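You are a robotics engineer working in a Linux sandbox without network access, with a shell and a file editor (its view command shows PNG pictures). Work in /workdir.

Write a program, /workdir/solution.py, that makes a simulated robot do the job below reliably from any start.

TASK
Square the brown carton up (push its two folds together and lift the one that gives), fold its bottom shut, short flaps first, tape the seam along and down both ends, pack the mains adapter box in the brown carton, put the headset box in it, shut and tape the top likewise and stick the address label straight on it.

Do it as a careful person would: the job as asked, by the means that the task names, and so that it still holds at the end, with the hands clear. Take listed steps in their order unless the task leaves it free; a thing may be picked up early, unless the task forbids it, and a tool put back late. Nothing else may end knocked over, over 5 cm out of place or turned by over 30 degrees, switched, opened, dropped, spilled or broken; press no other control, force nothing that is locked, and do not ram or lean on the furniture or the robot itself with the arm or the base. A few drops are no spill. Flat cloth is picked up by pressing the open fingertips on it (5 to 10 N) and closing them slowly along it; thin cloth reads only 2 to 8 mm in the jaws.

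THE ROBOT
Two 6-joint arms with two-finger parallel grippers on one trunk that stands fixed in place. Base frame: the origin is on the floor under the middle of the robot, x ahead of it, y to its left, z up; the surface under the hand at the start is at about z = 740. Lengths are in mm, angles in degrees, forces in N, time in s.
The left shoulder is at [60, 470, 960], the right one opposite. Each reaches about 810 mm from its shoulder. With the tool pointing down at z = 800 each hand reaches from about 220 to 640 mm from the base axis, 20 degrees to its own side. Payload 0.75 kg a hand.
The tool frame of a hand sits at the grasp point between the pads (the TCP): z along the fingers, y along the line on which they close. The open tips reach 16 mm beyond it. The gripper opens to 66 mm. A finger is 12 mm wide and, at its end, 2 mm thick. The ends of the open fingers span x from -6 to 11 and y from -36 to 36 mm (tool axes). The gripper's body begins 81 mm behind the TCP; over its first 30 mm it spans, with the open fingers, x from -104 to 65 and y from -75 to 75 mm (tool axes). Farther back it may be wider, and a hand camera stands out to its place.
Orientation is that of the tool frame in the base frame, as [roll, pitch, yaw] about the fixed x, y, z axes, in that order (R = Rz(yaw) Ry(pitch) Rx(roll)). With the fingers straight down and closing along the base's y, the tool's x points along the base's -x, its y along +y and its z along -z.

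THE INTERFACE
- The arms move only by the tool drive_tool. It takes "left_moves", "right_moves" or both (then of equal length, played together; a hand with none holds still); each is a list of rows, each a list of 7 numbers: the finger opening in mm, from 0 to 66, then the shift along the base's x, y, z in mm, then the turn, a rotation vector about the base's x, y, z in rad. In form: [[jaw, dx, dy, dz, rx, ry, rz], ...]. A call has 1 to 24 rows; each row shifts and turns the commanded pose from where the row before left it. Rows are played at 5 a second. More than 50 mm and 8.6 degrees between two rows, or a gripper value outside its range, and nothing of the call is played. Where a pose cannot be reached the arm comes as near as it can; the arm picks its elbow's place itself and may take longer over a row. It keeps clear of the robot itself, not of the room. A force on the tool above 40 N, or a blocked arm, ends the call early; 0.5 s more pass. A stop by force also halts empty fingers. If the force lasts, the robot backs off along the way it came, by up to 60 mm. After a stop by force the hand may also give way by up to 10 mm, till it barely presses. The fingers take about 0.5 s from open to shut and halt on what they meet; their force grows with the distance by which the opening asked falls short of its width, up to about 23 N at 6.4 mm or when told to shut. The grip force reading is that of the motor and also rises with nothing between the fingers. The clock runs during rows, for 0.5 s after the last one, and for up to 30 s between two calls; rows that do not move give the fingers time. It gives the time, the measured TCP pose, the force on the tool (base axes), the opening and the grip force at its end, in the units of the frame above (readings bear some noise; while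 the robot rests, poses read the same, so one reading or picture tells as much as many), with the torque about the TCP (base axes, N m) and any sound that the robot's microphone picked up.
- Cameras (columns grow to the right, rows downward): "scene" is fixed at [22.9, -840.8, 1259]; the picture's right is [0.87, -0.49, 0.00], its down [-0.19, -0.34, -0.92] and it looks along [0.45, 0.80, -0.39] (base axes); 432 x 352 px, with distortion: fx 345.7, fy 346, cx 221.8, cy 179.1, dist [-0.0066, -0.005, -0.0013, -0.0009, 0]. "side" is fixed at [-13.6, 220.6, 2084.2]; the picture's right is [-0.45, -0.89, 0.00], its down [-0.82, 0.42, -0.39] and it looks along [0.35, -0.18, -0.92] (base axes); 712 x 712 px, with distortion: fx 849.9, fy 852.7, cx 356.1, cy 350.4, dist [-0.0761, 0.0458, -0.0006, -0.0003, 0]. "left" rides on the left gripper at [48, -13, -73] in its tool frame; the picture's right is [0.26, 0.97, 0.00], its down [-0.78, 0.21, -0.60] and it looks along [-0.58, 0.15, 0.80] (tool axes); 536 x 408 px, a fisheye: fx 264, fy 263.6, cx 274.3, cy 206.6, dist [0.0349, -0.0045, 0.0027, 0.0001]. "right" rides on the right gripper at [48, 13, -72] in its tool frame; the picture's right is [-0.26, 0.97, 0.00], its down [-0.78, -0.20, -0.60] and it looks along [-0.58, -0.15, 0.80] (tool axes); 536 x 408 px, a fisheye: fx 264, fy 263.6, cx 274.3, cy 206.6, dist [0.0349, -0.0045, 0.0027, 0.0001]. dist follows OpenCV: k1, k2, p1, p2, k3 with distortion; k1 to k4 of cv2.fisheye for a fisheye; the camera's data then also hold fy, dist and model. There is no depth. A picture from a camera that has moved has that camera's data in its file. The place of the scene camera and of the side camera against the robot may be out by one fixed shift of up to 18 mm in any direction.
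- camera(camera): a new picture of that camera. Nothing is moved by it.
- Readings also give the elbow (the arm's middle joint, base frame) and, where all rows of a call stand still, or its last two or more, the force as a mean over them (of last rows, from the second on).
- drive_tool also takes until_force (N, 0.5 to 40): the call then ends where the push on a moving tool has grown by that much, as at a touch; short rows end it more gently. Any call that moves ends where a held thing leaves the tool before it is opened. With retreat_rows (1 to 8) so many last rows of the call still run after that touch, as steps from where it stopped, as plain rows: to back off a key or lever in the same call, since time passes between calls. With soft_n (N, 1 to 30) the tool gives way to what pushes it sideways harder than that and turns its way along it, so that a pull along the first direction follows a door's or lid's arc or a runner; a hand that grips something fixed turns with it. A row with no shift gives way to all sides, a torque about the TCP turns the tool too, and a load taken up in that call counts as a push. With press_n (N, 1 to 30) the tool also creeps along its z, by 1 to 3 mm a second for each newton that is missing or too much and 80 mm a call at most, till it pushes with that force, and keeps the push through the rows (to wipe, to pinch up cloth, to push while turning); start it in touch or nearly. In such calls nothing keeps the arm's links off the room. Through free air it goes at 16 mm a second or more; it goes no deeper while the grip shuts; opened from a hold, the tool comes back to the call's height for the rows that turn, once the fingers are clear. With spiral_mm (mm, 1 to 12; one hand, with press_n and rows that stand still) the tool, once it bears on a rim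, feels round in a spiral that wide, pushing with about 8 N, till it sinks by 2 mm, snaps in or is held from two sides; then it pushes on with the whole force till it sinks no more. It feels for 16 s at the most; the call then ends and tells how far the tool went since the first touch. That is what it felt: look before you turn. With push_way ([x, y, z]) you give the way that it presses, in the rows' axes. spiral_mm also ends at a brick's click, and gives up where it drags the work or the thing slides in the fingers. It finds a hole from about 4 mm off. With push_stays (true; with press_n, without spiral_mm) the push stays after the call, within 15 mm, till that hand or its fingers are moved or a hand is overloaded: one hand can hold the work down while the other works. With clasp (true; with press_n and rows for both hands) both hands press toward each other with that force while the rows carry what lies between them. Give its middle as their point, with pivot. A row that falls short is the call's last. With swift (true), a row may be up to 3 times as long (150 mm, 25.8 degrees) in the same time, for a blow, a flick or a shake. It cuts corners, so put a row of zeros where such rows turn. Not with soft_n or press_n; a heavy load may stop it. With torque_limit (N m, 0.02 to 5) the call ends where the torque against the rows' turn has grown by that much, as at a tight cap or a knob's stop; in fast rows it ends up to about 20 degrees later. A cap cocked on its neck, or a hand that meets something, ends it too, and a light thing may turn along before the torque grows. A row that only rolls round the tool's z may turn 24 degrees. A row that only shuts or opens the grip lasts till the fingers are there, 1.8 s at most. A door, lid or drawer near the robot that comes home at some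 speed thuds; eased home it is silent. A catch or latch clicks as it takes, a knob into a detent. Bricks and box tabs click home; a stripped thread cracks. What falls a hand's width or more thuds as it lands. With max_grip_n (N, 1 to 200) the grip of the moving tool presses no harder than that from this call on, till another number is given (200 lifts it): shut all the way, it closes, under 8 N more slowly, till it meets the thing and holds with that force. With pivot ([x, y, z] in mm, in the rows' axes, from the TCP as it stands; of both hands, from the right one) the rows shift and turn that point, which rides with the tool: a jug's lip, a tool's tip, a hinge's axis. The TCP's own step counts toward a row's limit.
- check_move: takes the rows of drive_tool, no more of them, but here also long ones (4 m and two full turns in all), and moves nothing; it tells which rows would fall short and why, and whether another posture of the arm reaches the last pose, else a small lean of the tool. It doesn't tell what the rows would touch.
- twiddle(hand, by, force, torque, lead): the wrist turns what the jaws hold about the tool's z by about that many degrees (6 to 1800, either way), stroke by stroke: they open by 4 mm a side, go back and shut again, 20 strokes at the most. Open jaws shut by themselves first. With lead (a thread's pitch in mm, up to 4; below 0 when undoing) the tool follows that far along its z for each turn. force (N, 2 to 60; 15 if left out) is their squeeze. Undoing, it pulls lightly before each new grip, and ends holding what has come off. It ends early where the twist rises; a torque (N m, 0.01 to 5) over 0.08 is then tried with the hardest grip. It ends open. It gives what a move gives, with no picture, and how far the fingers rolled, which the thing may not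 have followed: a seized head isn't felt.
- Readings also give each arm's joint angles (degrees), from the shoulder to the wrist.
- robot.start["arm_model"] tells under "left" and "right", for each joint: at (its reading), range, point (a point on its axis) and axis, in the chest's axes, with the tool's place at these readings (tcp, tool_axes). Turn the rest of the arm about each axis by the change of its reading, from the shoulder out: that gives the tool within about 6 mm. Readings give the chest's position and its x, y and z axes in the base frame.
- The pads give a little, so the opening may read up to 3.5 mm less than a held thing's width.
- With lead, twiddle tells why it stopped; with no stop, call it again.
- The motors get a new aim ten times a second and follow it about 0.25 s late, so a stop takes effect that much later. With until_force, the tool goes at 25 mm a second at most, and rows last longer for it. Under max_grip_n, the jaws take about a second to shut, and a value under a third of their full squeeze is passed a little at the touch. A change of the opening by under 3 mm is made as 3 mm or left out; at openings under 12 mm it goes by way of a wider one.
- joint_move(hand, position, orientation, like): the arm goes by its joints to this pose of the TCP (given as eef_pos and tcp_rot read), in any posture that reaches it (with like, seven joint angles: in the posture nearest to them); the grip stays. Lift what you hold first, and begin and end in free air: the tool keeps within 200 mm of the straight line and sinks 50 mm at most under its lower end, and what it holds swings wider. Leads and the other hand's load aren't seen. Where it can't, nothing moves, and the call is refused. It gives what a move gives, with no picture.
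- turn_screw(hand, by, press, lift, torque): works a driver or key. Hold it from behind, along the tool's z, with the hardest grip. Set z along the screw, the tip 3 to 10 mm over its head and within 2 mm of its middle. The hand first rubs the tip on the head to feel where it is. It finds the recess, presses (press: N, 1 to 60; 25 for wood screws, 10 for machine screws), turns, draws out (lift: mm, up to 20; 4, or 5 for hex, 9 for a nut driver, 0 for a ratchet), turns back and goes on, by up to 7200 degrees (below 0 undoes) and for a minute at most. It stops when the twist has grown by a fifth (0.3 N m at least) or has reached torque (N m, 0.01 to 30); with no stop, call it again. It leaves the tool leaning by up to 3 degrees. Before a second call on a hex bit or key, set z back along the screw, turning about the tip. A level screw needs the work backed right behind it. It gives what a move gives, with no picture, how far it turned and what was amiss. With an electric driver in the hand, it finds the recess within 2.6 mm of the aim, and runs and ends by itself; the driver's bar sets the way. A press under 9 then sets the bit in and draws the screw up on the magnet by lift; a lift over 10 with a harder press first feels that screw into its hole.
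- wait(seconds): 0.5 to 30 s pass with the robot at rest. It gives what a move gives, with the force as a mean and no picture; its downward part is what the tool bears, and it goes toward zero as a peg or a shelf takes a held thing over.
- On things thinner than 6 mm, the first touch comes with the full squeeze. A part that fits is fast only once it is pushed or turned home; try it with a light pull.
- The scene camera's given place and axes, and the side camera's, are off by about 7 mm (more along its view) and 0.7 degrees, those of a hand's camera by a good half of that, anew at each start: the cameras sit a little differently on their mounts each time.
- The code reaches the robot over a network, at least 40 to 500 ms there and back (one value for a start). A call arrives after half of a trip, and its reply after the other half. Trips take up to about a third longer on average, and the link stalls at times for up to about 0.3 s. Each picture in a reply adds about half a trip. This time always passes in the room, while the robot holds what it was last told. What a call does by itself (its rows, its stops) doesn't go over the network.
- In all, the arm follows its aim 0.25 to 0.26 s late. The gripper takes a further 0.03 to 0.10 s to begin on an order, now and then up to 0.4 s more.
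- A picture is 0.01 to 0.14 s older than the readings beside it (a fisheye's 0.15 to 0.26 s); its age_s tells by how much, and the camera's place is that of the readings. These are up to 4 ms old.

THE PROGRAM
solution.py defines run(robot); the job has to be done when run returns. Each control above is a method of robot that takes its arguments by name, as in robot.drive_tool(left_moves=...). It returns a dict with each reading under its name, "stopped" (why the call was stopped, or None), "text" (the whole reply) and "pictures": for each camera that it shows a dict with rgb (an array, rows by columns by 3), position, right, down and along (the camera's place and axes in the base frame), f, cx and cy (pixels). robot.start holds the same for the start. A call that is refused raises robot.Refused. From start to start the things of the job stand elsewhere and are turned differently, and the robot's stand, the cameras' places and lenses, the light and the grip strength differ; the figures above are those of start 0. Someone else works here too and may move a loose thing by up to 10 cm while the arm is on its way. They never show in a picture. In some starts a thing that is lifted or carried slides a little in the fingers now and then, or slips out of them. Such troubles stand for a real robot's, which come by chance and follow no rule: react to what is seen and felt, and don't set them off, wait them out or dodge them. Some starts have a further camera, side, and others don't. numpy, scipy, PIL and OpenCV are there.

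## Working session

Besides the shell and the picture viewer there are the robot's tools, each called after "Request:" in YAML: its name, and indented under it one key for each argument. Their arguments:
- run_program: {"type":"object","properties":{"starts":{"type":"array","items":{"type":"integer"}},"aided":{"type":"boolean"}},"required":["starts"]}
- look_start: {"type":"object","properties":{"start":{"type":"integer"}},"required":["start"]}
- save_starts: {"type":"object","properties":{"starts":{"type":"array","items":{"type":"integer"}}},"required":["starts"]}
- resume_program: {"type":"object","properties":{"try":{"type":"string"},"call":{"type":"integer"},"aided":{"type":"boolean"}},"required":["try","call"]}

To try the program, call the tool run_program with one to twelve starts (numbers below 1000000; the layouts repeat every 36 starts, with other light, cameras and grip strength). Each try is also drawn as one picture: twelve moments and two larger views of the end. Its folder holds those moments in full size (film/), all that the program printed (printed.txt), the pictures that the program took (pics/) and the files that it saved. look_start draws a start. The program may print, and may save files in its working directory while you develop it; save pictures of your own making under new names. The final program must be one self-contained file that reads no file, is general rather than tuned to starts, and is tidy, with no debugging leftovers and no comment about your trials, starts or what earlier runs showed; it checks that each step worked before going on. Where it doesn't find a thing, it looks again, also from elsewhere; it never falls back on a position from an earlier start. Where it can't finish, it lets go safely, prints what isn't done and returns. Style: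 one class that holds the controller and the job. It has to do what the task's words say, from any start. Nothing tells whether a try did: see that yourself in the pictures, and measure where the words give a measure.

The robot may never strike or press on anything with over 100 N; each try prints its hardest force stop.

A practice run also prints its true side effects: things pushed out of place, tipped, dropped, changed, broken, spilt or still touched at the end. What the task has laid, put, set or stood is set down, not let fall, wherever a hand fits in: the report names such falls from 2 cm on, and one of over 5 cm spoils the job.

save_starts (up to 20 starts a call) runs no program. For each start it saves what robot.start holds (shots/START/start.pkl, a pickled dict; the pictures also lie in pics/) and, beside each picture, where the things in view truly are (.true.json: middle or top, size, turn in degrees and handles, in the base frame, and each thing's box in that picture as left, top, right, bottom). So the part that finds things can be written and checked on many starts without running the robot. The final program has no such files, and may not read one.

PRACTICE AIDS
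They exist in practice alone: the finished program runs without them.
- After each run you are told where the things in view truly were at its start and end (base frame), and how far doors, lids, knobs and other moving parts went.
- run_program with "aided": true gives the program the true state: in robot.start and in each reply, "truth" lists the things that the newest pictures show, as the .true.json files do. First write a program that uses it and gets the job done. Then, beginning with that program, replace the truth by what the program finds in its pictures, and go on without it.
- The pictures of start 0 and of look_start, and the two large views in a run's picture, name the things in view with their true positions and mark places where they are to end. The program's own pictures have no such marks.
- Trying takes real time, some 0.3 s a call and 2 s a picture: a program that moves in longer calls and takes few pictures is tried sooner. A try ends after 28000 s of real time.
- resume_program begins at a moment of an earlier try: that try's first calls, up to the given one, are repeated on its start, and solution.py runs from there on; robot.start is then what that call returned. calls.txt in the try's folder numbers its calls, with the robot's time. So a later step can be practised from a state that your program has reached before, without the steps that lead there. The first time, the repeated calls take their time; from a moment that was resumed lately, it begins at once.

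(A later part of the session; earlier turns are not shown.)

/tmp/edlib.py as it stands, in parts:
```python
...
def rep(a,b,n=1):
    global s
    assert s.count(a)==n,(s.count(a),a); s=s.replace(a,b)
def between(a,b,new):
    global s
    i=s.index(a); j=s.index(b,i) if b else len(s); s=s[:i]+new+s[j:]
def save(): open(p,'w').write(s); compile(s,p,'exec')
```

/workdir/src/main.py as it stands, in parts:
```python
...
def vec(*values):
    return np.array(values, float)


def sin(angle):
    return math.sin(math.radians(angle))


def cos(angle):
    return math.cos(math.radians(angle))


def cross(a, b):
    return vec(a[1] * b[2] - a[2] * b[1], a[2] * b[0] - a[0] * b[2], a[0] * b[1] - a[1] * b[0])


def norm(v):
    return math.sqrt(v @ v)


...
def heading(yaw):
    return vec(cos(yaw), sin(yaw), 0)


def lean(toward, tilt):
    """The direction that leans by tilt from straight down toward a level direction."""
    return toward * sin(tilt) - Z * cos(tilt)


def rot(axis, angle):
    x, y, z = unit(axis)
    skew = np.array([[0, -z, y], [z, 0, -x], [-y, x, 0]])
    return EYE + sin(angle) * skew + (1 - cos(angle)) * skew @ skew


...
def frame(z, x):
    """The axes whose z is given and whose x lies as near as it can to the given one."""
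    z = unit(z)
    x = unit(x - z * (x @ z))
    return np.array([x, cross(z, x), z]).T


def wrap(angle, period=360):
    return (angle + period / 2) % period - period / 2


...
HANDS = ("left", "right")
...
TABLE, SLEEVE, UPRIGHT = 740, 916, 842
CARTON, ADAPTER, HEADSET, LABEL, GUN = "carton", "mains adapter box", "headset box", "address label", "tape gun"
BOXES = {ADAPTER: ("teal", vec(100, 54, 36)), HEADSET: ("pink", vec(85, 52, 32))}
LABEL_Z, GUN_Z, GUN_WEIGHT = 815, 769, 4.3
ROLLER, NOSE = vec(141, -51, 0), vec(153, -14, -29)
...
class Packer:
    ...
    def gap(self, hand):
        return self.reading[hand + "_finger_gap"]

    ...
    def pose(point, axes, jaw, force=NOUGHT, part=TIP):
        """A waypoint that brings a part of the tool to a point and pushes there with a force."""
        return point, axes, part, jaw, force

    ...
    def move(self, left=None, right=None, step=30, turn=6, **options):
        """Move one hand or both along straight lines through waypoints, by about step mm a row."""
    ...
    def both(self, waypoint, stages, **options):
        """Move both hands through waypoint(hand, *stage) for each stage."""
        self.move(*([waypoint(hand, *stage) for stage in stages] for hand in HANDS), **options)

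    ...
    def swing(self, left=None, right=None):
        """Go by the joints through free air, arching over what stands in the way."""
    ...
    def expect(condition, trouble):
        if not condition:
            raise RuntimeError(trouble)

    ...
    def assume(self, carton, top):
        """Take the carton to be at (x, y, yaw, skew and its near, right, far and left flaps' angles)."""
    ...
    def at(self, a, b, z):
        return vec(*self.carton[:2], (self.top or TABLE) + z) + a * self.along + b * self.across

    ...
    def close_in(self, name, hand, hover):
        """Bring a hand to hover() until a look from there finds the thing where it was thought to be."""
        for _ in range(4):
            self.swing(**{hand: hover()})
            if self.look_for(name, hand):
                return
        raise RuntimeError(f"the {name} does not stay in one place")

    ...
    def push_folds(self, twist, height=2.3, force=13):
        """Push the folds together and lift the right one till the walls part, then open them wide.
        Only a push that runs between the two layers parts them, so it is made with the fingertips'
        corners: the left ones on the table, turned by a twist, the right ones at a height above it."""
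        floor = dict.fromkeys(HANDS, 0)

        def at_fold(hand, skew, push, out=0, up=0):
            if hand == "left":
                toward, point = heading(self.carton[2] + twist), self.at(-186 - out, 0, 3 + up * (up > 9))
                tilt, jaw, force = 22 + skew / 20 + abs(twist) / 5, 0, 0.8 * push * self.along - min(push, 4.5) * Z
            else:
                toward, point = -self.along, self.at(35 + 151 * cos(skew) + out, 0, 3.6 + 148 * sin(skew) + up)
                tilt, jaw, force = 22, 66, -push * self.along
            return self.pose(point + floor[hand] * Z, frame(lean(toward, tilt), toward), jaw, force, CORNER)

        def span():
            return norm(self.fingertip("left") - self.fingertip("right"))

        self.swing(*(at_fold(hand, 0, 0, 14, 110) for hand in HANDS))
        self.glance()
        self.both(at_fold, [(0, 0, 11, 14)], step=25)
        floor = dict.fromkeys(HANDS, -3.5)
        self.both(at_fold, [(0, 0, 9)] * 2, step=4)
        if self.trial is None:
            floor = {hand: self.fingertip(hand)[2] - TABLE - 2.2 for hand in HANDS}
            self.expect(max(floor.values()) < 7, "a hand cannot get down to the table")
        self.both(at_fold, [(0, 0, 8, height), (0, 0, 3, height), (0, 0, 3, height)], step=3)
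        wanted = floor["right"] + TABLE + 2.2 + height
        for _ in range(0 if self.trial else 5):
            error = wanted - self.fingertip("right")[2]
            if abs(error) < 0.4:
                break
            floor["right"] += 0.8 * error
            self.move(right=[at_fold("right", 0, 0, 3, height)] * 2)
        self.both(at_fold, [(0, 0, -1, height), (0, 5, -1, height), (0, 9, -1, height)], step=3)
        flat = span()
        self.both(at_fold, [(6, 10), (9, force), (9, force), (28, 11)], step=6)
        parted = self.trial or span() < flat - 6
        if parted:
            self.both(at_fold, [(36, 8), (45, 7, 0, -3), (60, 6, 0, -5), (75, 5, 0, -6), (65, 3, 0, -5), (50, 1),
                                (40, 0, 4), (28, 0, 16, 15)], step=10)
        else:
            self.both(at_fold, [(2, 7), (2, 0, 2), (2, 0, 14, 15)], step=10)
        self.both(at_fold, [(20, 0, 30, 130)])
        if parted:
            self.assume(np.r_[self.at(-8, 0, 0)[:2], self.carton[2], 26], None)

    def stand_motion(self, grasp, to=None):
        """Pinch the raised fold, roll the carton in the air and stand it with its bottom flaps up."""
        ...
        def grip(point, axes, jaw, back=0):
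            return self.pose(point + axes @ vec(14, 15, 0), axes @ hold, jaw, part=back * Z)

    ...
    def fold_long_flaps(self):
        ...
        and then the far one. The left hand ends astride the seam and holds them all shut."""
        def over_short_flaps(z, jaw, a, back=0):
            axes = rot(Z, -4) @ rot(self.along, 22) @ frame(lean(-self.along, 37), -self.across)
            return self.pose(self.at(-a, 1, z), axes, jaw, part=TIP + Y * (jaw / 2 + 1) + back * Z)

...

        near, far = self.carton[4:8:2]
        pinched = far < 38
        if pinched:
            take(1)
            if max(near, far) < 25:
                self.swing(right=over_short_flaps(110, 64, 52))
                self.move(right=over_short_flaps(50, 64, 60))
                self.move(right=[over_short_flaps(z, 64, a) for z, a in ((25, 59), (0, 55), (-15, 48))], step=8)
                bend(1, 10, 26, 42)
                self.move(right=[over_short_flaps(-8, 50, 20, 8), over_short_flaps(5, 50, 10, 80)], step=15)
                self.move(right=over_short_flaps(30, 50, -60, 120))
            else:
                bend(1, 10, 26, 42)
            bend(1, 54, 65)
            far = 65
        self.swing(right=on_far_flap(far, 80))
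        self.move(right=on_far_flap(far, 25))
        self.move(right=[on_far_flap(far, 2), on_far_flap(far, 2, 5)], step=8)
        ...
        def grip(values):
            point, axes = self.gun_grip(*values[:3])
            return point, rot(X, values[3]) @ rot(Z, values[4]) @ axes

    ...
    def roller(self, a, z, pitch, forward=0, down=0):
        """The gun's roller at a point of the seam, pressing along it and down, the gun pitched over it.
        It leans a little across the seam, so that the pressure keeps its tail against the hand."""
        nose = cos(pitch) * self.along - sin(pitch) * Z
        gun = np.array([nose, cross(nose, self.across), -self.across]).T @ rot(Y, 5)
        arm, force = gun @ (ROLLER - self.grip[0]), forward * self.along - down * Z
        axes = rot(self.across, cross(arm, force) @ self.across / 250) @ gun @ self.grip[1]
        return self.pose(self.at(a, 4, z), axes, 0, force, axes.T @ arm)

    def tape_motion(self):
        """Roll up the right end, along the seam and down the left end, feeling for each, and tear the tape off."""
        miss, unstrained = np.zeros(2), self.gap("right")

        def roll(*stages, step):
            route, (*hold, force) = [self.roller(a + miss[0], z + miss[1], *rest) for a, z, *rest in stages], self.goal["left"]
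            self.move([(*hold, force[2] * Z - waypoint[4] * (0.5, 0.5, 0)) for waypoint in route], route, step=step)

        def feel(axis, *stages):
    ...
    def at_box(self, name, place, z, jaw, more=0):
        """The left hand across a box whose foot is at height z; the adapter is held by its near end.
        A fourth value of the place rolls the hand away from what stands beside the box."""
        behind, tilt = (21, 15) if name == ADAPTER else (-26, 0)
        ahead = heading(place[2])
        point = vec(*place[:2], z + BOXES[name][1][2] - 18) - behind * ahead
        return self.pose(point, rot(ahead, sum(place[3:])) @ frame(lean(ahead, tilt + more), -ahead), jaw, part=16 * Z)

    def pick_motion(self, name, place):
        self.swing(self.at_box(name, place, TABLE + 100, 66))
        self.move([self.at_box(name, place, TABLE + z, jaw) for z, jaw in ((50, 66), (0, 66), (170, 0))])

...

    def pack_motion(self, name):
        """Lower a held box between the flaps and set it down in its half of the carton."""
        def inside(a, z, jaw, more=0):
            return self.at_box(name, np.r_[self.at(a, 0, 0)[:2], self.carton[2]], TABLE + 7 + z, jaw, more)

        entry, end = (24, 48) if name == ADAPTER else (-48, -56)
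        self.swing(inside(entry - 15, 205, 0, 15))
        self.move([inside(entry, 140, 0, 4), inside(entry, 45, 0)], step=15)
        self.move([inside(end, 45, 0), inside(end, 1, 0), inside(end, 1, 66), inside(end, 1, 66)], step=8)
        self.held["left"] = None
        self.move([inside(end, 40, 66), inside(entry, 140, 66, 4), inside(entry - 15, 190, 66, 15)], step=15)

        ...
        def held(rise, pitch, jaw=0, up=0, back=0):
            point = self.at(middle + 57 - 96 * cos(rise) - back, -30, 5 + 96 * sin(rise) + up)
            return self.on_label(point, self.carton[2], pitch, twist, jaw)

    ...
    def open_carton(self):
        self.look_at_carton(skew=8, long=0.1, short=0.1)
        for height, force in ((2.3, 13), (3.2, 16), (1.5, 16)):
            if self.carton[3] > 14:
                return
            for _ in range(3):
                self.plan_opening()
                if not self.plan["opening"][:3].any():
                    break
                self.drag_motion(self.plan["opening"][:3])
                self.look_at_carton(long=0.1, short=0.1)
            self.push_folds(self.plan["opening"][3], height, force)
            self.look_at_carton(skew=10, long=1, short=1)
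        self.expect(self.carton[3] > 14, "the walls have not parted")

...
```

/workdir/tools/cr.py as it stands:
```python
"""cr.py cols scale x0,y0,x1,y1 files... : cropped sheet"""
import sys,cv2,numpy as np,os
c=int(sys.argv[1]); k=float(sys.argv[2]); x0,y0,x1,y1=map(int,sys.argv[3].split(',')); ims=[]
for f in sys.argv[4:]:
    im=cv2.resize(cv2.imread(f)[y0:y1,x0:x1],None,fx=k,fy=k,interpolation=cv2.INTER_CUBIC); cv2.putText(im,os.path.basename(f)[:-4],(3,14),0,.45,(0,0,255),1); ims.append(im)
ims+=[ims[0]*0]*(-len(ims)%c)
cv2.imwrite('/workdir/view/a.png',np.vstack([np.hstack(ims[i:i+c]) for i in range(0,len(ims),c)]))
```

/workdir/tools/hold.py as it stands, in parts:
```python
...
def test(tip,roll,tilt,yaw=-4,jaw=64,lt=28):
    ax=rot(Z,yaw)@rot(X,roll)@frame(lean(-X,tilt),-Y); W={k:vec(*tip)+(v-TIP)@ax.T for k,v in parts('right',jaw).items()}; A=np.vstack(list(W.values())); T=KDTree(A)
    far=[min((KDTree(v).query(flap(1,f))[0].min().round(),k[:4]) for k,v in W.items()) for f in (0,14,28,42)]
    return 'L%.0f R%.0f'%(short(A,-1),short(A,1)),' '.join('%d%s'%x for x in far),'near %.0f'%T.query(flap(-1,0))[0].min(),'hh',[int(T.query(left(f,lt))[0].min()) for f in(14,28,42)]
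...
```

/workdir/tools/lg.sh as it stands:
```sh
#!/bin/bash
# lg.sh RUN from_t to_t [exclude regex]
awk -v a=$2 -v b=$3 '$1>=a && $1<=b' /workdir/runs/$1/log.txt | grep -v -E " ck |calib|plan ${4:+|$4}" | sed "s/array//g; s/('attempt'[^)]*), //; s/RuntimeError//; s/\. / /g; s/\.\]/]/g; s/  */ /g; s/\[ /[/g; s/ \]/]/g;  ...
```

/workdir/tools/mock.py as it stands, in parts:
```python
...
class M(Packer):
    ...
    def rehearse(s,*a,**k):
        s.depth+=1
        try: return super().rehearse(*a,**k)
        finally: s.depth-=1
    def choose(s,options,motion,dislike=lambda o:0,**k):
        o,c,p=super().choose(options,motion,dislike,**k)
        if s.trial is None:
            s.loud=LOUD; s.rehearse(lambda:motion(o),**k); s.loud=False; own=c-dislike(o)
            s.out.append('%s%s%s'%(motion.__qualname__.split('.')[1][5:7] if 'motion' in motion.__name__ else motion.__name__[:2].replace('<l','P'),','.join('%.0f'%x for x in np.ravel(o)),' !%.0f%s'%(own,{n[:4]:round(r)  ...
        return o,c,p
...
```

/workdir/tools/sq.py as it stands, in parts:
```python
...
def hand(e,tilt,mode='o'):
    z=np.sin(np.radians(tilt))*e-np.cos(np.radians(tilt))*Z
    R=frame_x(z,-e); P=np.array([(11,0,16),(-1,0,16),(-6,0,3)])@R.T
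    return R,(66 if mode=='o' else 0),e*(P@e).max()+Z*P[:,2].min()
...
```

```bash
cd /workdir; for r in runs/089_start*; do grep -E "L1020" $r/log.txt | grep -E "bt[0-9]" | sed 's/  */ /g; s/bb90 fb90 lb90 rb90//' | cut -c1-150 | sed "s|^|$(basename $r) |"; done;  grep -E "L10(19|20)" runs/089_start86/log.txt runs/089_start95/log.txt | sed 's/  */ /g; s/bb90 fb90 lb90 rb90//' | cut -c1-170; python3 - <<'E'
import sys; sys.path.insert(0,'/workdir/tools')
from hold import *
for tip in((-43,7,-31),(-43,7,-27),(-43,2,-31),(-43,2,-27)):
    for roll,tilt in ((16,34),(21,34),(26,34),(21,30)): print(tip,roll,tilt,*test(tip,roll,tilt))
E
```

```text
runs/089_start86/log.txt: 410 L1019 r tip[-36 6 -28] lag[ 16 1 -13] F[-6 2 11] g64.5 C[8 4 2] fb-10 lb104 rb101 lw92 
runs/089_start86/log.txt: 413 L1020 l tip[-80 40 40] lag[-4 0 2] F[-1 3 3] g2.6 C[8 4 2] bb44 fb-10 lb104 rb102 lw92 
runs/089_start86/log.txt: 794 L1019 r tip[-41 7 -32] lag[21 0 -9] F[-9 4 8] g63.6 C[9 6 1]  bt-13 lt111 rt101 lw92 
runs/089_start86/log.txt: 797 L1020 l tip[-75 76 57] lag[ -9 -36 -15] F[-8 10 16] g16.3 C[17 11 5]  bt-26 ft7 lt118 rt102 lw92 
runs/089_start86/log.txt: 823 L1019 r tip[-35 13 -32] lag[14 -6 -9] F[-8 -8 14] g62.0 C[9 4 1]  bt-11 lt109 rt104 lw92 
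runs/089_start86/log.txt: 826 L1020 l tip[-81 41 44] lag[-3 -1 -3] F[-1 2 9] g2.4 C[ 7 2 -1]  bt-11 ft42 lt111 rt112 lw92 
runs/089_start95/log.txt: 303 L1019 r tip[-37 9 -30] lag[ 17 -2 -11] F[-6 4 11] g64.3 C[4 2 2] fb-9 lb106 rb105 lw91 
runs/089_start95/log.txt: 306 L1020 l tip[-80 35 41] lag[-4 6 0] F[0 3 4] g2.9 C[3 0 2] bb42 fb-6 lb107 rb107 lw92 
runs/089_start95/log.txt: 974 L1019 r tip[-44 8 -31] lag[23 -1 -9] F[-10 1 9] g63.7 C[6 5 1]  bt-14 ft-4 lt112 rt99 lw87 
runs/089_start95/log.txt: 976 L1020 l tip[-73 78 57] lag[-11 -37 -15] F[-8 12 16] g19.2 C[14 5 4]  bt-18 lt117 rt100 lw87 
(-43, 7, -31) 16 34 L111 R99 1hous 1hous 2hous 5f+ near 1 hh [36, 31, 26]
(-43, 7, -31) 21 34 L113 R101 3hous 1hous 3hous 12f+ near 1 hh [40, 32, 23]
(-43, 7, -31) 26 34 L114 R103 13hous 3hous 7hous 16hous near 1 hh [44, 31, 24]
(-43, 7, -31) 21 30 L115 R96 5hous 2hous 8hous 12f+ near 1 hh [33, 24, 21]
(-43, 7, -27) 16 34 L106 R96 1hous 1hous 4hous 4rail near 1 hh [36, 31, 24]
(-43, 7, -27) 21 34 L107 R98 4hous 2hous 7hous 11f+ near 0 hh [38, 31, 19]
(-43, 7, -27) 26 34 L109 R100 13hous 6hous 10hous 17rail near 0 hh [43, 30, 20]
(-43, 7, -27) 21 30 L110 R93 6hous 5hous 12hous 11f+ near 1 hh [31, 23, 19]
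(-43, 2, -31) 16 34 L111 R99 1hous 1hous 1hous 9rail near 1 hh [38, 32, 23]
(-43, 2, -31) 21 34 L113 R101 8hous 1hous 3hous 13hous near 1 hh [42, 31, 21]
(-43, 2, -31) 26 34 L114 R103 18hous 2hous 7hous 16hous near 0 hh [47, 31, 21]
(-43, 2, -31) 21 30 L115 R96 10hous 2hous 8hous 17f+ near 0 hh [36, 24, 20]
(-43, 2, -27) 16 34 L106 R96 1hous 1hous 3hous 9rail near 1 hh [37, 31, 20]
(-43, 2, -27) 21 34 L107 R98 8hous 2hous 7hous 16f+ near 1 hh [40, 31, 17]
(-43, 2, -27) 26 34 L109 R100 18hous 6hous 11hous 20hous near 1 hh [45, 31, 18]
(-43, 2, -27) 21 30 L110 R93 10hous 5hous 12hous 16f+ near 1 hh [33, 23, 16]
```

```bash
cd /workdir; for s in 107 74 72 93 103 95 78 86 140 141 142; do echo "== $s $(grep -E 'opening' runs/090_start$s/log.txt | tail -1 | cut -c1-60) : $(grep -E '\. push_folds' runs/090_start$s/log.txt | grep -o -E 'tilt.*' | tr '\n' ';')"; done; W=200 tools/lg.sh 090_start140 120 215 "glance|look"
```

```text
== 107  122 opening [  0.   0.   0. -25.] {'addre': 14, 'tape ': 21 : tilt 0 lw23 ;
== 74  125 opening [0. 0. 0. 0.] {'stand': 9} : tilt 0 lw23 ;
== 72   71 opening [0. 0. 0. 0.] {'heads': 19, 'addre': 19} : tilt 0 lw23 ;
== 93  129 opening [  0.   0.   0. -25.] {'stand': 9} : tilt 0 lw22 ;
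== 103   95 opening [0. 0. 0. 0.] {'tape ': 19} : tilt 0 lw22 ;
== 95  257 opening [0. 0. 0. 0.] {'tape ': 21, 'stand': 19} : tilt 0  ;tilt 0  ;tilt 0  ;tilt 0  ;tilt 0 lw22 ;
== 78  427 opening [  0.   0.   0. -25.] {'tape ': 13, 'stand': 4} : tilt 0  ;tilt 0  ;tilt 0  ;tilt 0  ;tilt 0 lw23 ;
== 86  197 opening [0. 0. 0. 0.] {'addre': 12, 'tape ': 19, 'stand : tilt 0  ;tilt 0  ;tilt 0 lw22 ;
== 140  175 opening [0. 0. 0. 0.] {'tape ': 12} : tilt 0 lw24 ;
== 141  178 opening [0. 0. 0. 0.] {'stand': 9} : tilt 0 lw23 ;
== 142   93 opening [  0.   0.   0. -25.] {'tape ': 20} : tilt 0 lw23 ;
 122 opening [0 -40 -15 0] {'addre': 23, 'stand': 5}
 125 L856 l tip[-103 2 106] lag[3 -2 0] F[-8 -5 0] g66.0 | r tip[100 1 106] lag[0 -1 0] F[5 -4 1] g66.0 
 127 L857 l tip[-105 -1 12] lag[5 1 4] F[-6 -2 14] g66.0 | r tip[105 -2 14] lag[-5 2 2] F[4 -4 18] g66.0 
 130 L859 l tip[-61 31 26] lag[5 -6 1] F[7 4 -5] g66.0 | r tip[136 -26 29] lag[0 -1 0] F[1 0 -6] g66.0 
 132 L860 l tip[-60 31 120] lag[3 -6 -3] F[4 3 -4] g66.0 | r tip[138 -27 118] lag[-1 1 1] F[-1 -1 -4] g66.0 
 132 drag_motion [354.7 -142.7 -107.4] z746  
 142 L882 l tip[-204 1 112] lag[1 -1 0] F[-4 -10 0] g0.0 | r tip[204 0 111] lag[0 0 1] F[1 1 2] g66.0 
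 145 L884 l tip[-201 -1 15] lag[1 1 0] F[0 2 2] g0.0 | r tip[201 -1 17] lag[0 1 -1] F[0 0 3] g66.0 
 147 L886 l tip[-200 1 3] lag[0 0 0] F[0 1 1] g0.0 | r tip[199 1 4] lag[0 0 0] F[1 0 2] g65.6 
 147 FAIL open the carton ('a move was cut short (stopped in row 6 (right hand): the force on the tool passed its limit at 48 N (the readings are from after the stop); the commanded pose is now the me
 147 fail [354.7 -142.7 -107.4] z746  
 162 opening [0 40 15 0] {'tape ': 22, 'stand': 7}
 165 L856 l tip[-100 -1 105] lag[0 1 1] F[-9 -11 -1] g66.0 | r tip[100 2 106] lag[0 -2 0] F[5 -3 1] g66.0 
 168 L857 l tip[-102 -3 12] lag[2 3 4] F[-4 -5 15] g66.0 | r tip[106 0 14] lag[-6 0 2] F[4 0 18] g65.6 
 171 L859 l tip[-137 -36 28] lag[2 -2 -1] F[0 0 -4] g66.0 | r tip[61 15 27] lag[-2 -1 2] F[1 0 -6] g66.0 
 172 L860 l tip[-138 -36 117] lag[3 -2 0] F[0 0 -4] g66.0 | r tip[58 16 119] lag[1 -3 0] F[0 0 -4] g66.0 
 172 drag_motion [358.7 -93.2 -88.4] z746  
 175 opening [0 0 0 0] {'tape ': 12}
 182 L882 l tip[-203 -1 112] lag[0 1 0] F[0 1 3] g0.0 | r tip[203 1 112] lag[1 -1 0] F[1 -5 2] g66.0 
 184 L884 l tip[-201 -2 16] lag[0 2 0] F[-2 -2 3] g0.0 | r tip[201 -1 16] lag[0 1 0] F[0 2 4] g66.0 
 186 L886 l tip[-198 0 2] lag[0 0 -4] F[-11 -8 16] g0.0 | r tip[198 0 4] lag[1 0 -5] F[9 -9 23] g66.0 
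 188 L890 l tip[-194 0 3] lag[1 0 -1] F[-9 -4 6] g0.0 | r tip[191 0 5] lag[2 0 1] F[1 -1 -1] g66.0 
 189 L897 r tip[191 0 6] lag[2 0 0] F[0 2 -3] g66.0 
 191 L898 l tip[-190 1 2] lag[2 -1 -1] F[-15 -6 12] g0.0 | r tip[187 2 7] lag[2 -2 -1] F[10 -2 -3] g66.0 
 195 L900 l tip[-189 2 3] lag[0 -2 -2] F[-4 3 2] g0.0 | r tip[169 2 76] lag[3 -2 -2] F[8 0 -3] g66.0 
 202 L903 l tip[-205 -1 16] lag[-1 1 0] F[5 4 -5] g0.0 | r tip[187 1 88] lag[1 -1 1] F[-1 1 4] g66.0 
 203 L907 l tip[-218 1 132] lag[-1 -1 -1] F[0 -1 -5] g0.0 | r tip[209 1 184] lag[2 -1 1] F[0 0 -4] g66.0 
 203 push_folds [359.1 -86.2 -87.4] z774  lw24 
```

```bash
cd /workdir; W=200 tools/lg.sh 090_start95 60 260 "glance|L88[2-4]|L893|L907|L906|find|opening" | cut -c1-150; W=200 tools/lg.sh 090_start130 0 70
```

```text
 62 L1271 l tip[-296 130 16] lag[-2 1 1] F[3 1 7] g52.5 
 64 L1274 l tip[-298 129 186] lag[1 2 1] F[-1 0 -5] g52.5 
 64 take_box [404.5 -232.9 -50.3] z746  
 64 park ADP [460 200 -91]
 78 L1267 l tip[-249 232 113] lag[1 1 1] F[-11 -1 -1] g65.9 
 80 L1269 l tip[-248 232 114] lag[0 -1 0] F[-11 -1 -2] g65.9 
 81 L1270 l tip[-247 230 44] lag[-1 1 0] F[2 1 2] g65.9 
 84 L1271 l tip[-248 230 13] lag[0 2 1] F[-6 0 5] g50.2 
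 86 L1274 l tip[-248 229 183] lag[0 3 1] F[-2 1 -5] g50.2 
 86 take_box [404.5 -232.9 -50.3] z746  
 86 park HDS [540 160 63]
 98 look [406 -233 -50 2 0 -0 -0 -0] err [1 -0.1 -0.1] z746 fit (256, 0.98)
 101 L856 r tip[1 1 107] lag[-1 -1 -1] F[0 -7 1] g65.9 
 104 L857 r tip[0 -4 13] lag[0 4 3] F[0 -5 16] g65.9 
 107 L859 r tip[24 29 27] lag[1 2 2] F[1 1 -4] g65.9 
 108 L860 r tip[25 32 118] lag[1 -1 1] F[0 0 -4] g65.9 
 108 drag_motion [449.1 -227.6 -49.3] z746  
 112 look [450 -228 -50 2 0 -0 -0 -0] err [1.2 -0.5 -0.6] z746 fit (259, 0.99)
 123 L886 l tip[-197 0 2] lag[-1 0 -4] F[-13 4 6] g0.0 | r tip[200 0 4] lag[-1 0 -5] F[3 0 8] g65.9 
 125 L890 l tip[-193 -1 2] lag[0 1 0] F[-12 3 3] g0.0 | r tip[191 0 5] lag[1 0 1] F[10 12 -5] g65.9 
 126 L897 r tip[191 0 6] lag[1 0 1] F[9 12 -4] g65.9 
 128 L898 l tip[-188 -2 1] lag[0 2 0] F[-10 0 6] g0.0 | r tip[186 -3 4] lag[2 3 3] F[9 1 0] g65.9 
 132 L900 l tip[-188 -1 2] lag[-1 1 -1] F[3 -3 0] g0.0 | r tip[177 -5 73] lag[-5 5 1] F[17 8 -1] g65.9 
 137 push_folds [447.6 -226.1 -49.3] z746  
 144 look [449 -227 -50 2 0 -1 -1 0] err [1.5 -0.7 -0.7] z746 fit (257, 0.98)
 156 L886 l tip[-196 -1 2] lag[-2 1 -4] F[-10 3 6] g0.0 | r tip[199 0 3] lag[-1 0 -5] F[2 2 9] g65.9 
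 158 L890 l tip[-191 0 2] lag[-1 0 -1] F[-12 4 3] g0.0 | r tip[191 0 5] lag[1 0 1] F[11 12 -5] g65.9 
 159 L897 r tip[191 0 7] lag[1 0 0] F[9 12 -4] g65.9 
 160 L897 r tip[191 -1 6] lag[1 1 1] F[0 1 -2] g65.9 
 161 L897 r tip[190 0 8] lag[2 0 -1] F[4 4 -2] g65.9 
 162 L897 r tip[190 1 6] lag[2 -1 0] F[4 5 -1] g65.9 
 164 L898 l tip[-188 -1 2] lag[-1 1 -1] F[-14 2 5] g0.0 | r tip[187 -4 4] lag[2 4 2] F[6 -3 2] g65.9 
 168 L900 l tip[-188 -1 3] lag[-2 1 -1] F[4 -3 1] g0.0 | r tip[178 -5 73] lag[-6 5 -1] F[18 8 -1] g65.9 
 173 push_folds [445.6 -225.1 -50.3] z746  
 181 look [447 -226 -50 2 -0 -2 -1 -0] err [1.5 -0.6 -0.2] z746 fit (259, 0.99)
 193 L886 l tip[-197 -1 2] lag[-2 1 -4] F[-13 4 7] g0.0 | r tip[199 0 3] lag[0 0 -4] F[1 0 9] g65.9 
 195 L890 l tip[-192 0 2] lag[0 0 -1] F[-11 3 3] g0.0 | r tip[191 1 5] lag[1 -1 -1] F[9 12 -4] g65.9 
 196 L897 r tip[191 1 4] lag[2 -1 0] F[6 7 -3] g65.9 
 198 L898 l tip[-187 -1 2] lag[-1 1 -1] F[-16 3 6] g0.0 | r tip[187 -2 4] lag[1 2 0] F[5 -5 2] g65.9 
 202 L900 l tip[-188 -1 2] lag[-1 1 -1] F[3 -3 1] g0.0 | r tip[177 -6 72] lag[-6 6 0] F[18 9 -1] g65.9 
 206 push_folds [444.1 -224.1 -50.3] z746  
 214 look [445 -225 -51 1 -0 -2 -1 -0] err [0.8 -0.7 -0.2] z746 fit (267, 0.99)
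 214 FAIL open the carton ('the walls have not parted') [('open_carton', 1462), ('expect', 358)] call 123
 214 fail [444.1 -224.1 -50.3] z746  
 221 look [445 -225 -50 1 0 -3 -1 -1] err [1.2 -0.8 -0.2] z746 fit (262, 0.99)
 223 look [445 -224 -50 1 0 -3 -1 -1] err [1.3 -0.3 -0.2] z746 fit (255, 0.99)
 235 L886 l tip[-198 0 2] lag[-1 0 -4] F[-13 3 8] g0.0 | r tip[198 0 3] lag[0 0 -4] F[4 3 10] g65.9 
 237 L890 l tip[-193 -1 2] lag[1 1 -1] F[-12 3 3] g0.0 | r tip[192 1 4] lag[1 -1 1] F[9 11 -4] g65.9 
 238 L897 r tip[191 0 5] lag[1 0 1] F[9 12 -4] g65.9 
 240 L898 l tip[-189 -1 1] lag[1 1 0] F[-15 2 6] g0.0 | r tip[185 -1 4] lag[3 1 3] F[11 5 -1] g65.9 
 244 L900 l tip[-189 0 2] lag[-1 0 0] F[4 -3 0] g0.0 | r tip[177 -6 74] lag[-5 6 -1] F[18 7 -1] g65.9 
 249 push_folds [443.1 -222.6 -50.3] z746  
 257 look [444 -223 -51 1 0 -3 -1 -1] err [1 -0.8 -0.4] z746 fit (258, 1.0)
 25 find ADP [350.4 104.3 -27.1] err [0.3 0.5 -0.5] (127, 0.9)
 25 find HDS [456.9 -21.6 67.6] err [0.8 0.8 0.1] (175, 0.75)
 25 find address label [570.1 39.8 9.9] err [-1.5 -0.7 -0.5] (217, 0.68)
 25 find tape gun [497.9 -555.2 24.9] err [-0.4 0.9 0.4] (386, 0.94)
 25 opening [-40 160 0 0] {'mains': -4, 'heads': -22}
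 50 L1267 l tip[-420 23 116] lag[-1 1 0] F[8 3 -2] g66.0 
 51 find ADP [351.7 104.9 -26.8] err [1.6 1.1 -0.3] (66, 1.0)
 52 L1269 l tip[-422 24 116] lag[0 1 1] F[-1 -1 -3] g66.0 
 53 L1270 l tip[-421 24 48] lag[0 1 -1] F[1 0 2] g66.0 
 55 L1271 l tip[-421 24 16] lag[0 0 1] F[2 0 6] g52.4 
 58 L1274 l tip[-423 26 187] lag[0 0 0] F[-4 -1 0] g0.0 thud
 58 FAIL make room ('a move was cut short (stopped in row 6 (left hand): the held thing left the tool; the commanded pose is now the measured one)') [('clear_the_way', 1447), ('park', 1432), ('take_bo
 58 fail [417.2 -296.2 -74.6] z746  
 65 look [417 -296 -75 2 2 -2 -2 0] err [-0.3 -0.3 -0.1] z746 fit (281, 0.97)
 65 opening [-40 160 0 0] {'mains': -3, 'heads': -22}
```

```bash
cd /workdir; python3 - <<'E'
import re,glob
for f in sorted(glob.glob('runs/090_start*/log.txt')):
    cur={}
    for l in open(f):
        m=re.match(r'\s*\d+\s+L(\d+) ',l)
        if m and int(m[1]) in(886,898,900):
            v=[[int(x) for x in g.split()] for g in re.findall(r'\[([-\d ]+)\]',l)]; cur[int(m[1])]=v
        if '. push_folds' in l:
            a,b,c=cur[886],cur[898],cur[900]
            print(f[14:18],'OK ' if 'lw' in l else '-- ','touchF',a[2][2],a[5][2],'z0',a[0][2],a[3][2],'press dz',b[0][2]-a[0][2],b[3][2]-a[3][2],'a',b[0][0],b[3][0],'b',b[0][1],b[3][1],'F',b[2],b[5],'then l',c[0],'r',c[3],c[5], l.split('[')[1].split(']')[0])
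E
```

```text
103/ OK  touchF 8 19 z0 2 3 press dz 0 1 a -190 187 b 3 1 F [-13, -8, 9] [9, -1, 0] then l [-190, 2, 3] r [168, 2, 75] [8, -1, -3]  445.5 -128.9  -94.7
107/ OK  touchF 23 11 z0 4 2 press dz -1 2 a -189 187 b 1 -4 F [-13, -1, 7] [9, 0, -3] then l [-187, 3, 4] r [170, 1, 75] [9, 1, -2] 351.1 -61.5 -63.2
140/ OK  touchF 16 23 z0 2 4 press dz 0 3 a -190 187 b 1 2 F [-15, -6, 12] [10, -2, -3] then l [-189, 2, 3] r [169, 2, 76] [8, 0, -3] 359.1 -86.2 -87.4
141/ OK  touchF 14 16 z0 4 3 press dz 0 4 a -189 186 b 1 -1 F [-17, -2, 9] [8, -2, -5] then l [-188, 1, 4] r [169, 1, 75] [8, -2, -4]  336.5 -116.6  -80.5
142/ OK  touchF 10 10 z0 4 4 press dz -1 1 a -188 189 b 2 -3 F [-16, 0, 7] [12, 7, -1] then l [-187, 2, 4] r [170, -1, 75] [13, 9, -1]  452.4 -198.4  -60.6
72/l OK  touchF 12 12 z0 4 2 press dz -1 1 a -189 188 b 2 1 F [-10, -1, 8] [10, 0, 0] then l [-188, 2, 3] r [169, 1, 74] [10, -2, -3]  440.1 -129.8  -86.9
74/l OK  touchF 11 22 z0 2 4 press dz 0 2 a -189 190 b 3 -1 F [-20, -3, 9] [11, 3, -2] then l [-189, 2, 3] r [173, 0, 75] [10, -3, -2]  339.  -192.3  -76.3
78/l --  touchF 18 33 z0 5 3 press dz 0 3 a -190 184 b 1 0 F [-10, -3, 8] [7, -3, -3] then l [-177, -10, 6] r [162, 1, 78] [1, 0, -5]  317.5 -142.1  -94.3
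78/l --  touchF 17 34 z0 3 3 press dz 1 4 a -190 183 b 3 0 F [-14, -5, 7] [8, 0, -2] then l [-181, -5, 5] r [161, 2, 77] [2, 1, -6] 286.7 -98.9 -91.3
78/l --  touchF 20 32 z0 3 3 press dz 1 3 a -189 185 b 1 1 F [-11, -2, 8] [9, -1, -3] then l [-179, -5, 6] r [161, 1, 76] [1, 1, -5]  296.2 -106.9  -87.3
78/l --  touchF 20 27 z0 3 3 press dz 1 1 a -189 185 b 0 0 F [-14, -3, 7] [9, 0, -2] then l [-181, -4, 6] r [160, -1, 76] [1, -1, -6]  299.6 -112.5  -85.3
78/l OK  touchF 20 9 z0 5 3 press dz 0 0 a -187 189 b 1 -3 F [-21, 0, 10] [12, 5, -2] then l [-187, 1, 4] r [171, -1, 75] [11, 5, -2]  379.7 -103.4  -57.3
86/l --  touchF 8 24 z0 3 2 press dz 0 2 a -189 186 b 1 -2 F [-23, -11, 10] [10, 1, -2] then l [-170, -21, 3] r [162, -6, 72] [2, -1, -6]  334.2 -324.4  -91.5
86/l --  touchF 10 22 z0 3 2 press dz 0 5 a -189 186 b 2 -3 F [-14, -3, 6] [7, -1, 1] then l [-179, -9, 5] r [162, -5, 73] [1, 0, -5]  307.8 -249.2  -87.5
86/l OK  touchF 6 30 z0 2 2 press dz 0 2 a -190 186 b 1 -3 F [-19, -4, 9] [8, 1, -3] then l [-188, 1, 3] r [170, -2, 73] [7, 0, -4]  307.4 -240.7  -87.5
93/l OK  touchF 17 8 z0 3 2 press dz 0 2 a -188 186 b 1 -2 F [-16, 0, 8] [9, 6, -3] then l [-187, 3, 4] r [168, -1, 74] [8, 0, -3] 372.  -89.2 -60.7
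95/l --  touchF 6 8 z0 2 4 press dz -1 0 a -188 186 b -2 -3 F [-10, 0, 6] [9, 1, 0] then l [-188, -1, 2] r [177, -5, 73] [17, 8, -1]  447.6 -226.1  -49.3
95/l --  touchF 6 9 z0 2 3 press dz 0 1 a -188 187 b -1 -4 F [-14, 2, 5] [6, -3, 2] then l [-188, -1, 3] r [178, -5, 73] [18, 8, -1]  445.6 -225.1  -50.3
95/l --  touchF 7 9 z0 2 3 press dz 0 1 a -187 187 b -1 -2 F [-16, 3, 6] [5, -5, 2] then l [-188, -1, 2] r [177, -6, 72] [18, 9, -1]  444.1 -224.1  -50.3
95/l --  touchF 8 10 z0 2 3 press dz -1 1 a -189 185 b -1 -1 F [-15, 2, 6] [11, 5, -1] then l [-189, 0, 2] r [177, -6, 74] [18, 7, -1]  443.1 -222.6  -50.3
95/l OK  touchF 6 9 z0 2 3 press dz 0 1 a -188 187 b -1 -3 F [-16, 2, 5] [5, -4, 0] then l [-188, -1, 2] r [170, -2, 72] [14, 7, -2]  439.1 -216.5  -51.3
```

```bash
cd /workdir; ls runs/090_start130 | tr '\n' ' ' | cut -c1-600; cat runs/090_start130/calls.txt | sed -n 20,36p | cut -c1-220; python3 tools/cr.py 2 1 0,0,432,352 runs/090_start130/s0*fail_scene.jpg runs/090_start130/film/0[12]*.png 2>&1 | tail -1; ls runs/090_start130/film
```

```text
calls.txt ck_0.pkl film film.png log.txt pics printed.txt s032_fail_scene.jpg s033_fail_side.jpg s059_fail_scene.jpg s060_fail_side.jpg s087_fail_scene.jpg s088_fail_side.jpg s115_fail_scene.jpg s116_fail_side.jpg solution.py start.pkl v001.pkl v002.pkl v003.pkl v004.pkl v005.pkl v006.pkl v007.pkl v008.pkl v009.pkl v010.pkl v011.pkl v012.pkl v013.pkl v014.pkl v015.pkl v016.pkl v017.pkl v018.pkl v019.pkl v020.pkl v021.pkl v022.pkl v023.pkl v024.pkl v025.pkl v026.pkl v027.pkl v028.pkl v029.pkl v030.pkl v031.pkl v032.pkl v033.pkl v034.pkl v035.pkl v036.pkl v037.pkl 
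20 19.6 s camera
21 19.7 s camera
22 24.3 s drive_tool
23 25.4 s wait
24 25.5 s camera
25 25.6 s camera
26 49.7 s drive_tool
27 50.7 s wait
28 50.8 s camera
29 51.6 s drive_tool
30 52.8 s drive_tool
31 55.2 s drive_tool
32 57.6 s drive_tool
33 57.7 s camera
34 57.8 s camera
35 60.0 s drive_tool
36 60.8 s joint_move
00_0s.png
01_15s.png
02_50s.png
03_58s.png
04_86s.png
05_99s.png
06_105s.png
07_137s.png
08_154s.png
09_164s.png
10_197s.png
11_206s.png
```

View /workdir/runs/090_start130/film.png

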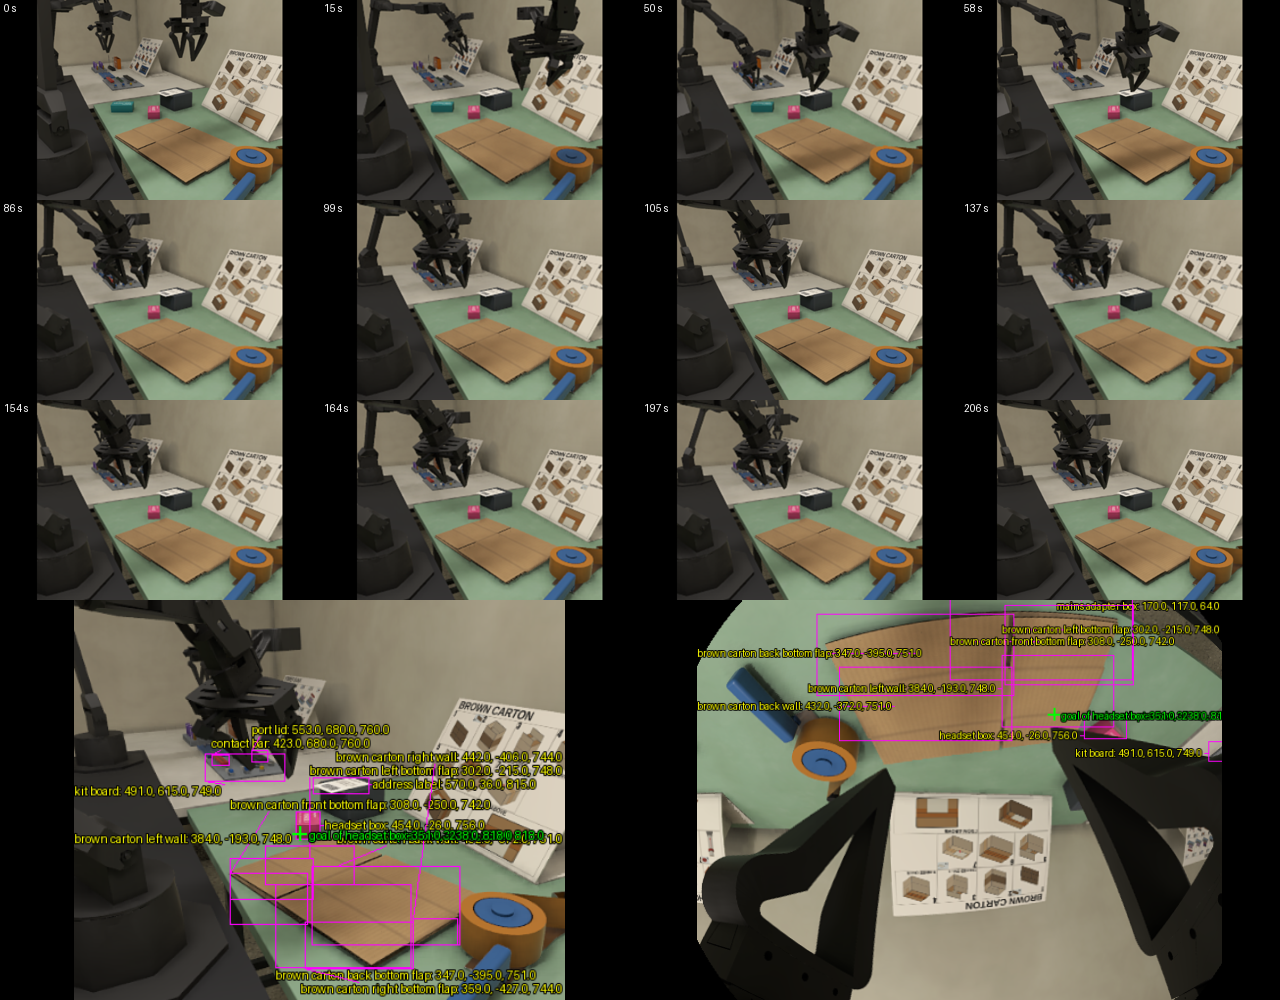

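```bash
cd /workdir; cp src/main.py src/main_090.py; cat tools/edlib.py; grep -n "at_box\|box_grasp\|pick_motion\|take_box\|park_motion" src/main.py | cut -c1-140
```

```text
p='/workdir/src/main.py'; s=open(p).read()
def rep(a,b,n=1):
    global s
    assert s.count(a)==n,(s.count(a),a); s=s.replace(a,b)
def between(a,b,new):
    global s
    i=s.index(a); j=s.index(b,i) if b else len(s); s=s[:i]+new+s[j:]
def save(): open(p,'w').write(s); compile(s,p,'exec')
1242:    def at_box(self, name, place, z, jaw, more=0):
1250:    def pick_motion(self, name, place):
1251:        self.swing(self.at_box(name, place, TABLE + 100, 66))
1252:        self.move([self.at_box(name, place, TABLE + z, jaw) for z, jaw in ((50, 66), (0, 66), (170, 0))])
1254:    def box_grasp(self, name):
1258:        return self.choose(places, lambda place: self.pick_motion(name, place),
1263:        return self.rehearse(lambda: self.pick_motion(name, self.box_grasp(name)[0]), ignore=[name], with_carton=True,
1266:    def take_box(self, name):
1267:        self.close_in(name, "left", lambda: self.at_box(name, self.box_grasp(name)[0], TABLE + 100, 66))
1268:        place = self.box_grasp(name)[0]
1269:        self.swing(self.at_box(name, place, TABLE + 100, 66))
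1270:        self.move(self.at_box(name, place, TABLE + 30, 66))
1271:        self.move([self.at_box(name, place, TABLE, jaw) for jaw in (66, 0, 0, 0)], step=10)
1274:        self.move(self.at_box(name, place, TABLE + 170, 0))
1276:    def park_motion(self, name, place):
1277:        self.swing(self.at_box(name, place, TABLE + 130, 0))
1278:        self.move(self.at_box(name, place, TABLE + 20, 0))
1279:        self.move([self.at_box(name, place, TABLE, jaw) for jaw in (0, 66, 66)], step=8)
1281:        self.move(self.at_box(name, place, TABLE + 130, 66))
1286:            return self.at_box(name, np.r_[self.at(a, 0, 0)[:2], self.carton[2]], TABLE + 7 + z, jaw, more)
1425:        return self.choose(places, lambda place: self.pick_motion(name, place), lambda place: norm(place - (350, 300, -40)) / 70,
1432:            self.take_box(name)
1434:        self.park_motion(name, place)
1548:            self.take_box(name)
```

```bash
cd /workdir; cat > /tmp/e2.py <<'E'
import sys; sys.path.insert(0,'/workdir/tools')
from edlib import *
import edlib
rep('''        def over_short_flaps(z, jaw, a, back=0):
            axes = rot(Z, -4) @ rot(self.along, 22) @ frame(lean(-self.along, 37), -self.across)
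            return self.pose(self.at(-a, 1, z), axes''','''        def over_short_flaps(z, jaw, a, back=0, roll=16):
            axes = rot(Z, -4) @ rot(self.along, roll) @ frame(lean(-self.along, 34), -self.across)
            return self.pose(self.at(-a, 4, z), axes''')
rep('''[over_short_flaps(z, 64, a) for z, a in ((25, 59), (0, 55), (-15, 48))], step=8)''',
    '''[over_short_flaps(z, 64, a, 0, roll) for z, a, roll in
                                 ((25, 59, 16), (0, 55, 16), (-10, 52, 19), (-22, 48, 24))], step=8)''')
rep('''over_short_flaps(-8, 50, 20, 8), ''','''over_short_flaps(-8, 50, 20, 8, 19), ''')
between('''        It leans a little across the seam''','''    def tape_motion''','''        On the end walls it leans a little across the seam, so that the pressure keeps its tail against the hand."""
        nose = cos(pitch) * self.along - sin(pitch) * Z
        slant, b = (np.interp(pitch, (35, 60, 95, 120), values) for values in ((5, 1, 1, 3), (10, 7, 6, 4)))
        gun = np.array([nose, cross(nose, self.across), -self.across]).T @ rot(Y, slant)
        arm, force = gun @ (ROLLER - self.grip[0]), forward * self.along - down * Z
        axes = rot(self.across, cross(arm, force) @ self.across / 250) @ gun @ self.grip[1]
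        return self.pose(self.at(a, b, z), axes, 0, force, axes.T @ arm)

''')
rep('''        floor = dict.fromkeys(HANDS, -3.5)
        self.both(at_fold, [(0, 0, 9)] * 2, step=4)
        if self.trial is None:
''','''        floor = dict.fromkeys(HANDS, -1)
        self.both(at_fold, [(0, 0, 9)] * 2, step=4)
        if self.trial is None:
            floor = {hand: -1 - 2.5 * (self.reading[hand + "_ft_force"][2] < 12) for hand in HANDS}
            self.both(at_fold, [(0, 0, 9)] * 2)
''')
rep('''        parted = self.trial or span() < flat - 6
''','''        shrink = 16 if self.trial else flat - span()
        parted = 6 < shrink < 28
''')
rep('''        else:
            self.both(at_fold, [(2, 7), (2, 0, 2), (2, 0, 14, 15)], step=10)
        self.both(at_fold, [(20, 0, 30, 130)])
        if parted:
            self.assume(np.r_[self.at(-8, 0, 0)[:2], self.carton[2], 26], None)
''','''        elif shrink <= 6:
            self.both(at_fold, [(2, 7), (2, 0, 2), (2, 0, 14, 15)], step=10)
        else:
            self.both(at_fold, [(28, 0, 16, 15)], step=10)
        self.both(at_fold, [(20, 0, 30, 130)])
        if parted:
            self.assume(np.r_[self.at(-8, 0, 0)[:2], self.carton[2], 26], None)
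        return shrink
''')
rep('''corners: the left ones on the table, turned by a twist, the right ones at a height above it."""''',
    '''corners: the left ones on the table, turned by a twist, the right ones at a height above it.
        Gives how much nearer the hands came: hardly if the carton stayed flat, much if a fold got away."""''')
between('''        for height, force in ((2.3, 13), (3.2''','''            if self.carton[3] > 14:''','''        height, force = 2.3, 13
        for _ in range(4):
''')
rep('''            self.push_folds(self.plan["opening"][3], height, force)
''','''            shrink = self.push_folds(self.plan["opening"][3], height, force)
            height, force = (max(0.7, height - 0.8), 13) if shrink > 16 else (height + 0.9 if height < 4 else 1.5, 16)
''')
between('''    def at_box(''','''    def pick_motion''','''    def at_box(self, name, grasp, z, jaw, more=0):
        """The left hand across a box whose foot is at height z. The grasp is the box's place, the hand's
        roll away from what stands beside it, and how far behind its middle the box is held."""
        *middle, yaw, roll, behind = grasp
        ahead, tilt = heading(yaw), 15 * (name == ADAPTER) + more
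        point = vec(*middle, z + BOXES[name][1][2] - 18) - behind * ahead
        return self.pose(point, rot(ahead, roll) @ frame(lean(ahead, tilt), -ahead), jaw, part=16 * Z)

''')
between('''    def pick_motion''','''    def pack_motion''','''    def pick_motion(self, name, grasp):
        self.swing(self.at_box(name, grasp, TABLE + 100, 66))
        self.move([self.at_box(name, grasp, TABLE + z, jaw) for z, jaw in ((50, 66), (0, 66), (170, 0))])

    def box_grasp(self, name, behind):
        """The grasp by which the hand takes a box most easily."""
        grasps = [np.r_[self.things[name][:2], wrap(self.things[name][2] + turn), roll, behind]
                  for turn in (0, 180) for roll in (-18, -9, 0, 9, 18)]
        return self.choose(grasps, lambda grasp: self.pick_motion(name, grasp),
                           lambda grasp: abs(wrap(grasp[2] + 40)) / 200 + abs(grasp[3]) / 3,
                           ignore=[name], with_carton=True)[0]

    def pick_cost(self, name, **rehearsal):
        """How hard a box is to take for packing from where it lies beside the carton."""
        return self.rehearse(lambda: self.pick_motion(name, self.box_grasp(name, BEHIND[name])),
                             ignore=[name], with_carton=True, **rehearsal)[0]

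    def take_box(self, name, behind):
        self.close_in(name, "left", lambda: self.at_box(name, self.box_grasp(name, behind), TABLE + 100, 66))
        grasp = self.box_grasp(name, behind)
        self.swing(self.at_box(name, grasp, TABLE + 100, 66))
        self.move(self.at_box(name, grasp, TABLE + 30, 66))
        self.move([self.at_box(name, grasp, TABLE, jaw) for jaw in (66, 0, 0, 0)], step=10)
        self.expect(45 < self.gap("left") < 58, f"the {name} is not between the fingers")
        self.held["left"] = name
        self.move(self.at_box(name, grasp, TABLE + 170, 0), step=12)

    def park_motion(self, name, place):
        grasp = np.r_[place, 0, 0]
        self.swing(self.at_box(name, grasp, TABLE + 130, 0))
        self.move(self.at_box(name, grasp, TABLE + 20, 0))
        self.move([self.at_box(name, grasp, TABLE, jaw) for jaw in (0, 66, 66)], step=8)
        self.held["left"] = None
        self.move(self.at_box(name, grasp, TABLE + 130, 66))

''')
rep('''self.at_box(name, np.r_[self.at(a, 0, 0)[:2], self.carton[2]], TABLE + 7 + z, jaw, more)''',
    '''self.at_box(name, np.r_[self.at(a, 0, 0)[:2], self.carton[2], 0, BEHIND[name]], TABLE + 7 + z, jaw, more)''')
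rep('''lambda place: self.pick_motion(name, place), lambda place: norm(place - (350, 300, -40)) / 70,
''','''lambda place: self.pick_motion(name, np.r_[place, 0, BEHIND[name]]),
                           lambda place: norm(place - (350, 300, -40)) / 70,
''')
rep('''            self.take_box(name)
        self.things[name] = place''','''            self.take_box(name, 0)
        self.things[name] = place''')
rep('''            self.take_box(name)
        self.pack_motion''','''            self.take_box(name, BEHIND[name])
        self.pack_motion''')
rep('''LABEL_Z, GUN_Z''','''BEHIND = {ADAPTER: 21, HEADSET: -26}  # Each is packed by the end that comes to lie in the carton's middle.
LABEL_Z, GUN_Z''')
save()
E
python3 /tmp/e2.py; cat tools/mall.sh; (time timeout 500 python3 tools/mock.py 0 22 2>&1 | tail -8) 2>&1 | cut -c1-250; cat solution.py
```

```text
export OMP_NUM_THREADS=1; cd /workdir; (timeout 560 python3 tools/mock.py $(seq 0 17) > /tmp/m1 2>&1 & timeout 560 python3 tools/mock.py $(seq 18 35) > /tmp/m2 2>&1; wait); cat /tmp/m1 /tmp/m2
         ~~~~~~~~~~~~~~~^^
  File "/workdir/src/main.py", line 1460, in clear_the_way
    self.park(name, place)
    ~~~~~~~~~^^^^^^^^^^^^^
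  File "/workdir/src/main.py", line 1445, in park
    self.take_box(name, 0)
    ~~~~~~~~~~~~~^^^^^^^^^
TypeError: M.take_box() takes 2 positional arguments but 3 were given

real	0m7.386s
user	0m7.308s
sys	0m0.110s
import sys; sys.path.insert(0,'/workdir/tools')
from dbg import *
def run(robot):
    d=Dbg(robot,2400); d.trace=('push_folds','drag_motion','fold_long_flaps','tape_motion','fold_short_flaps','stand_motion','square_motion','lay_label','pull_label','flip_motion','carry_motion','pack_motion','take_box','take_gun','put_gun_back','splay_motion'); d.pics=('fold_long_flaps','tape_motion'); d.go(most=4)
```

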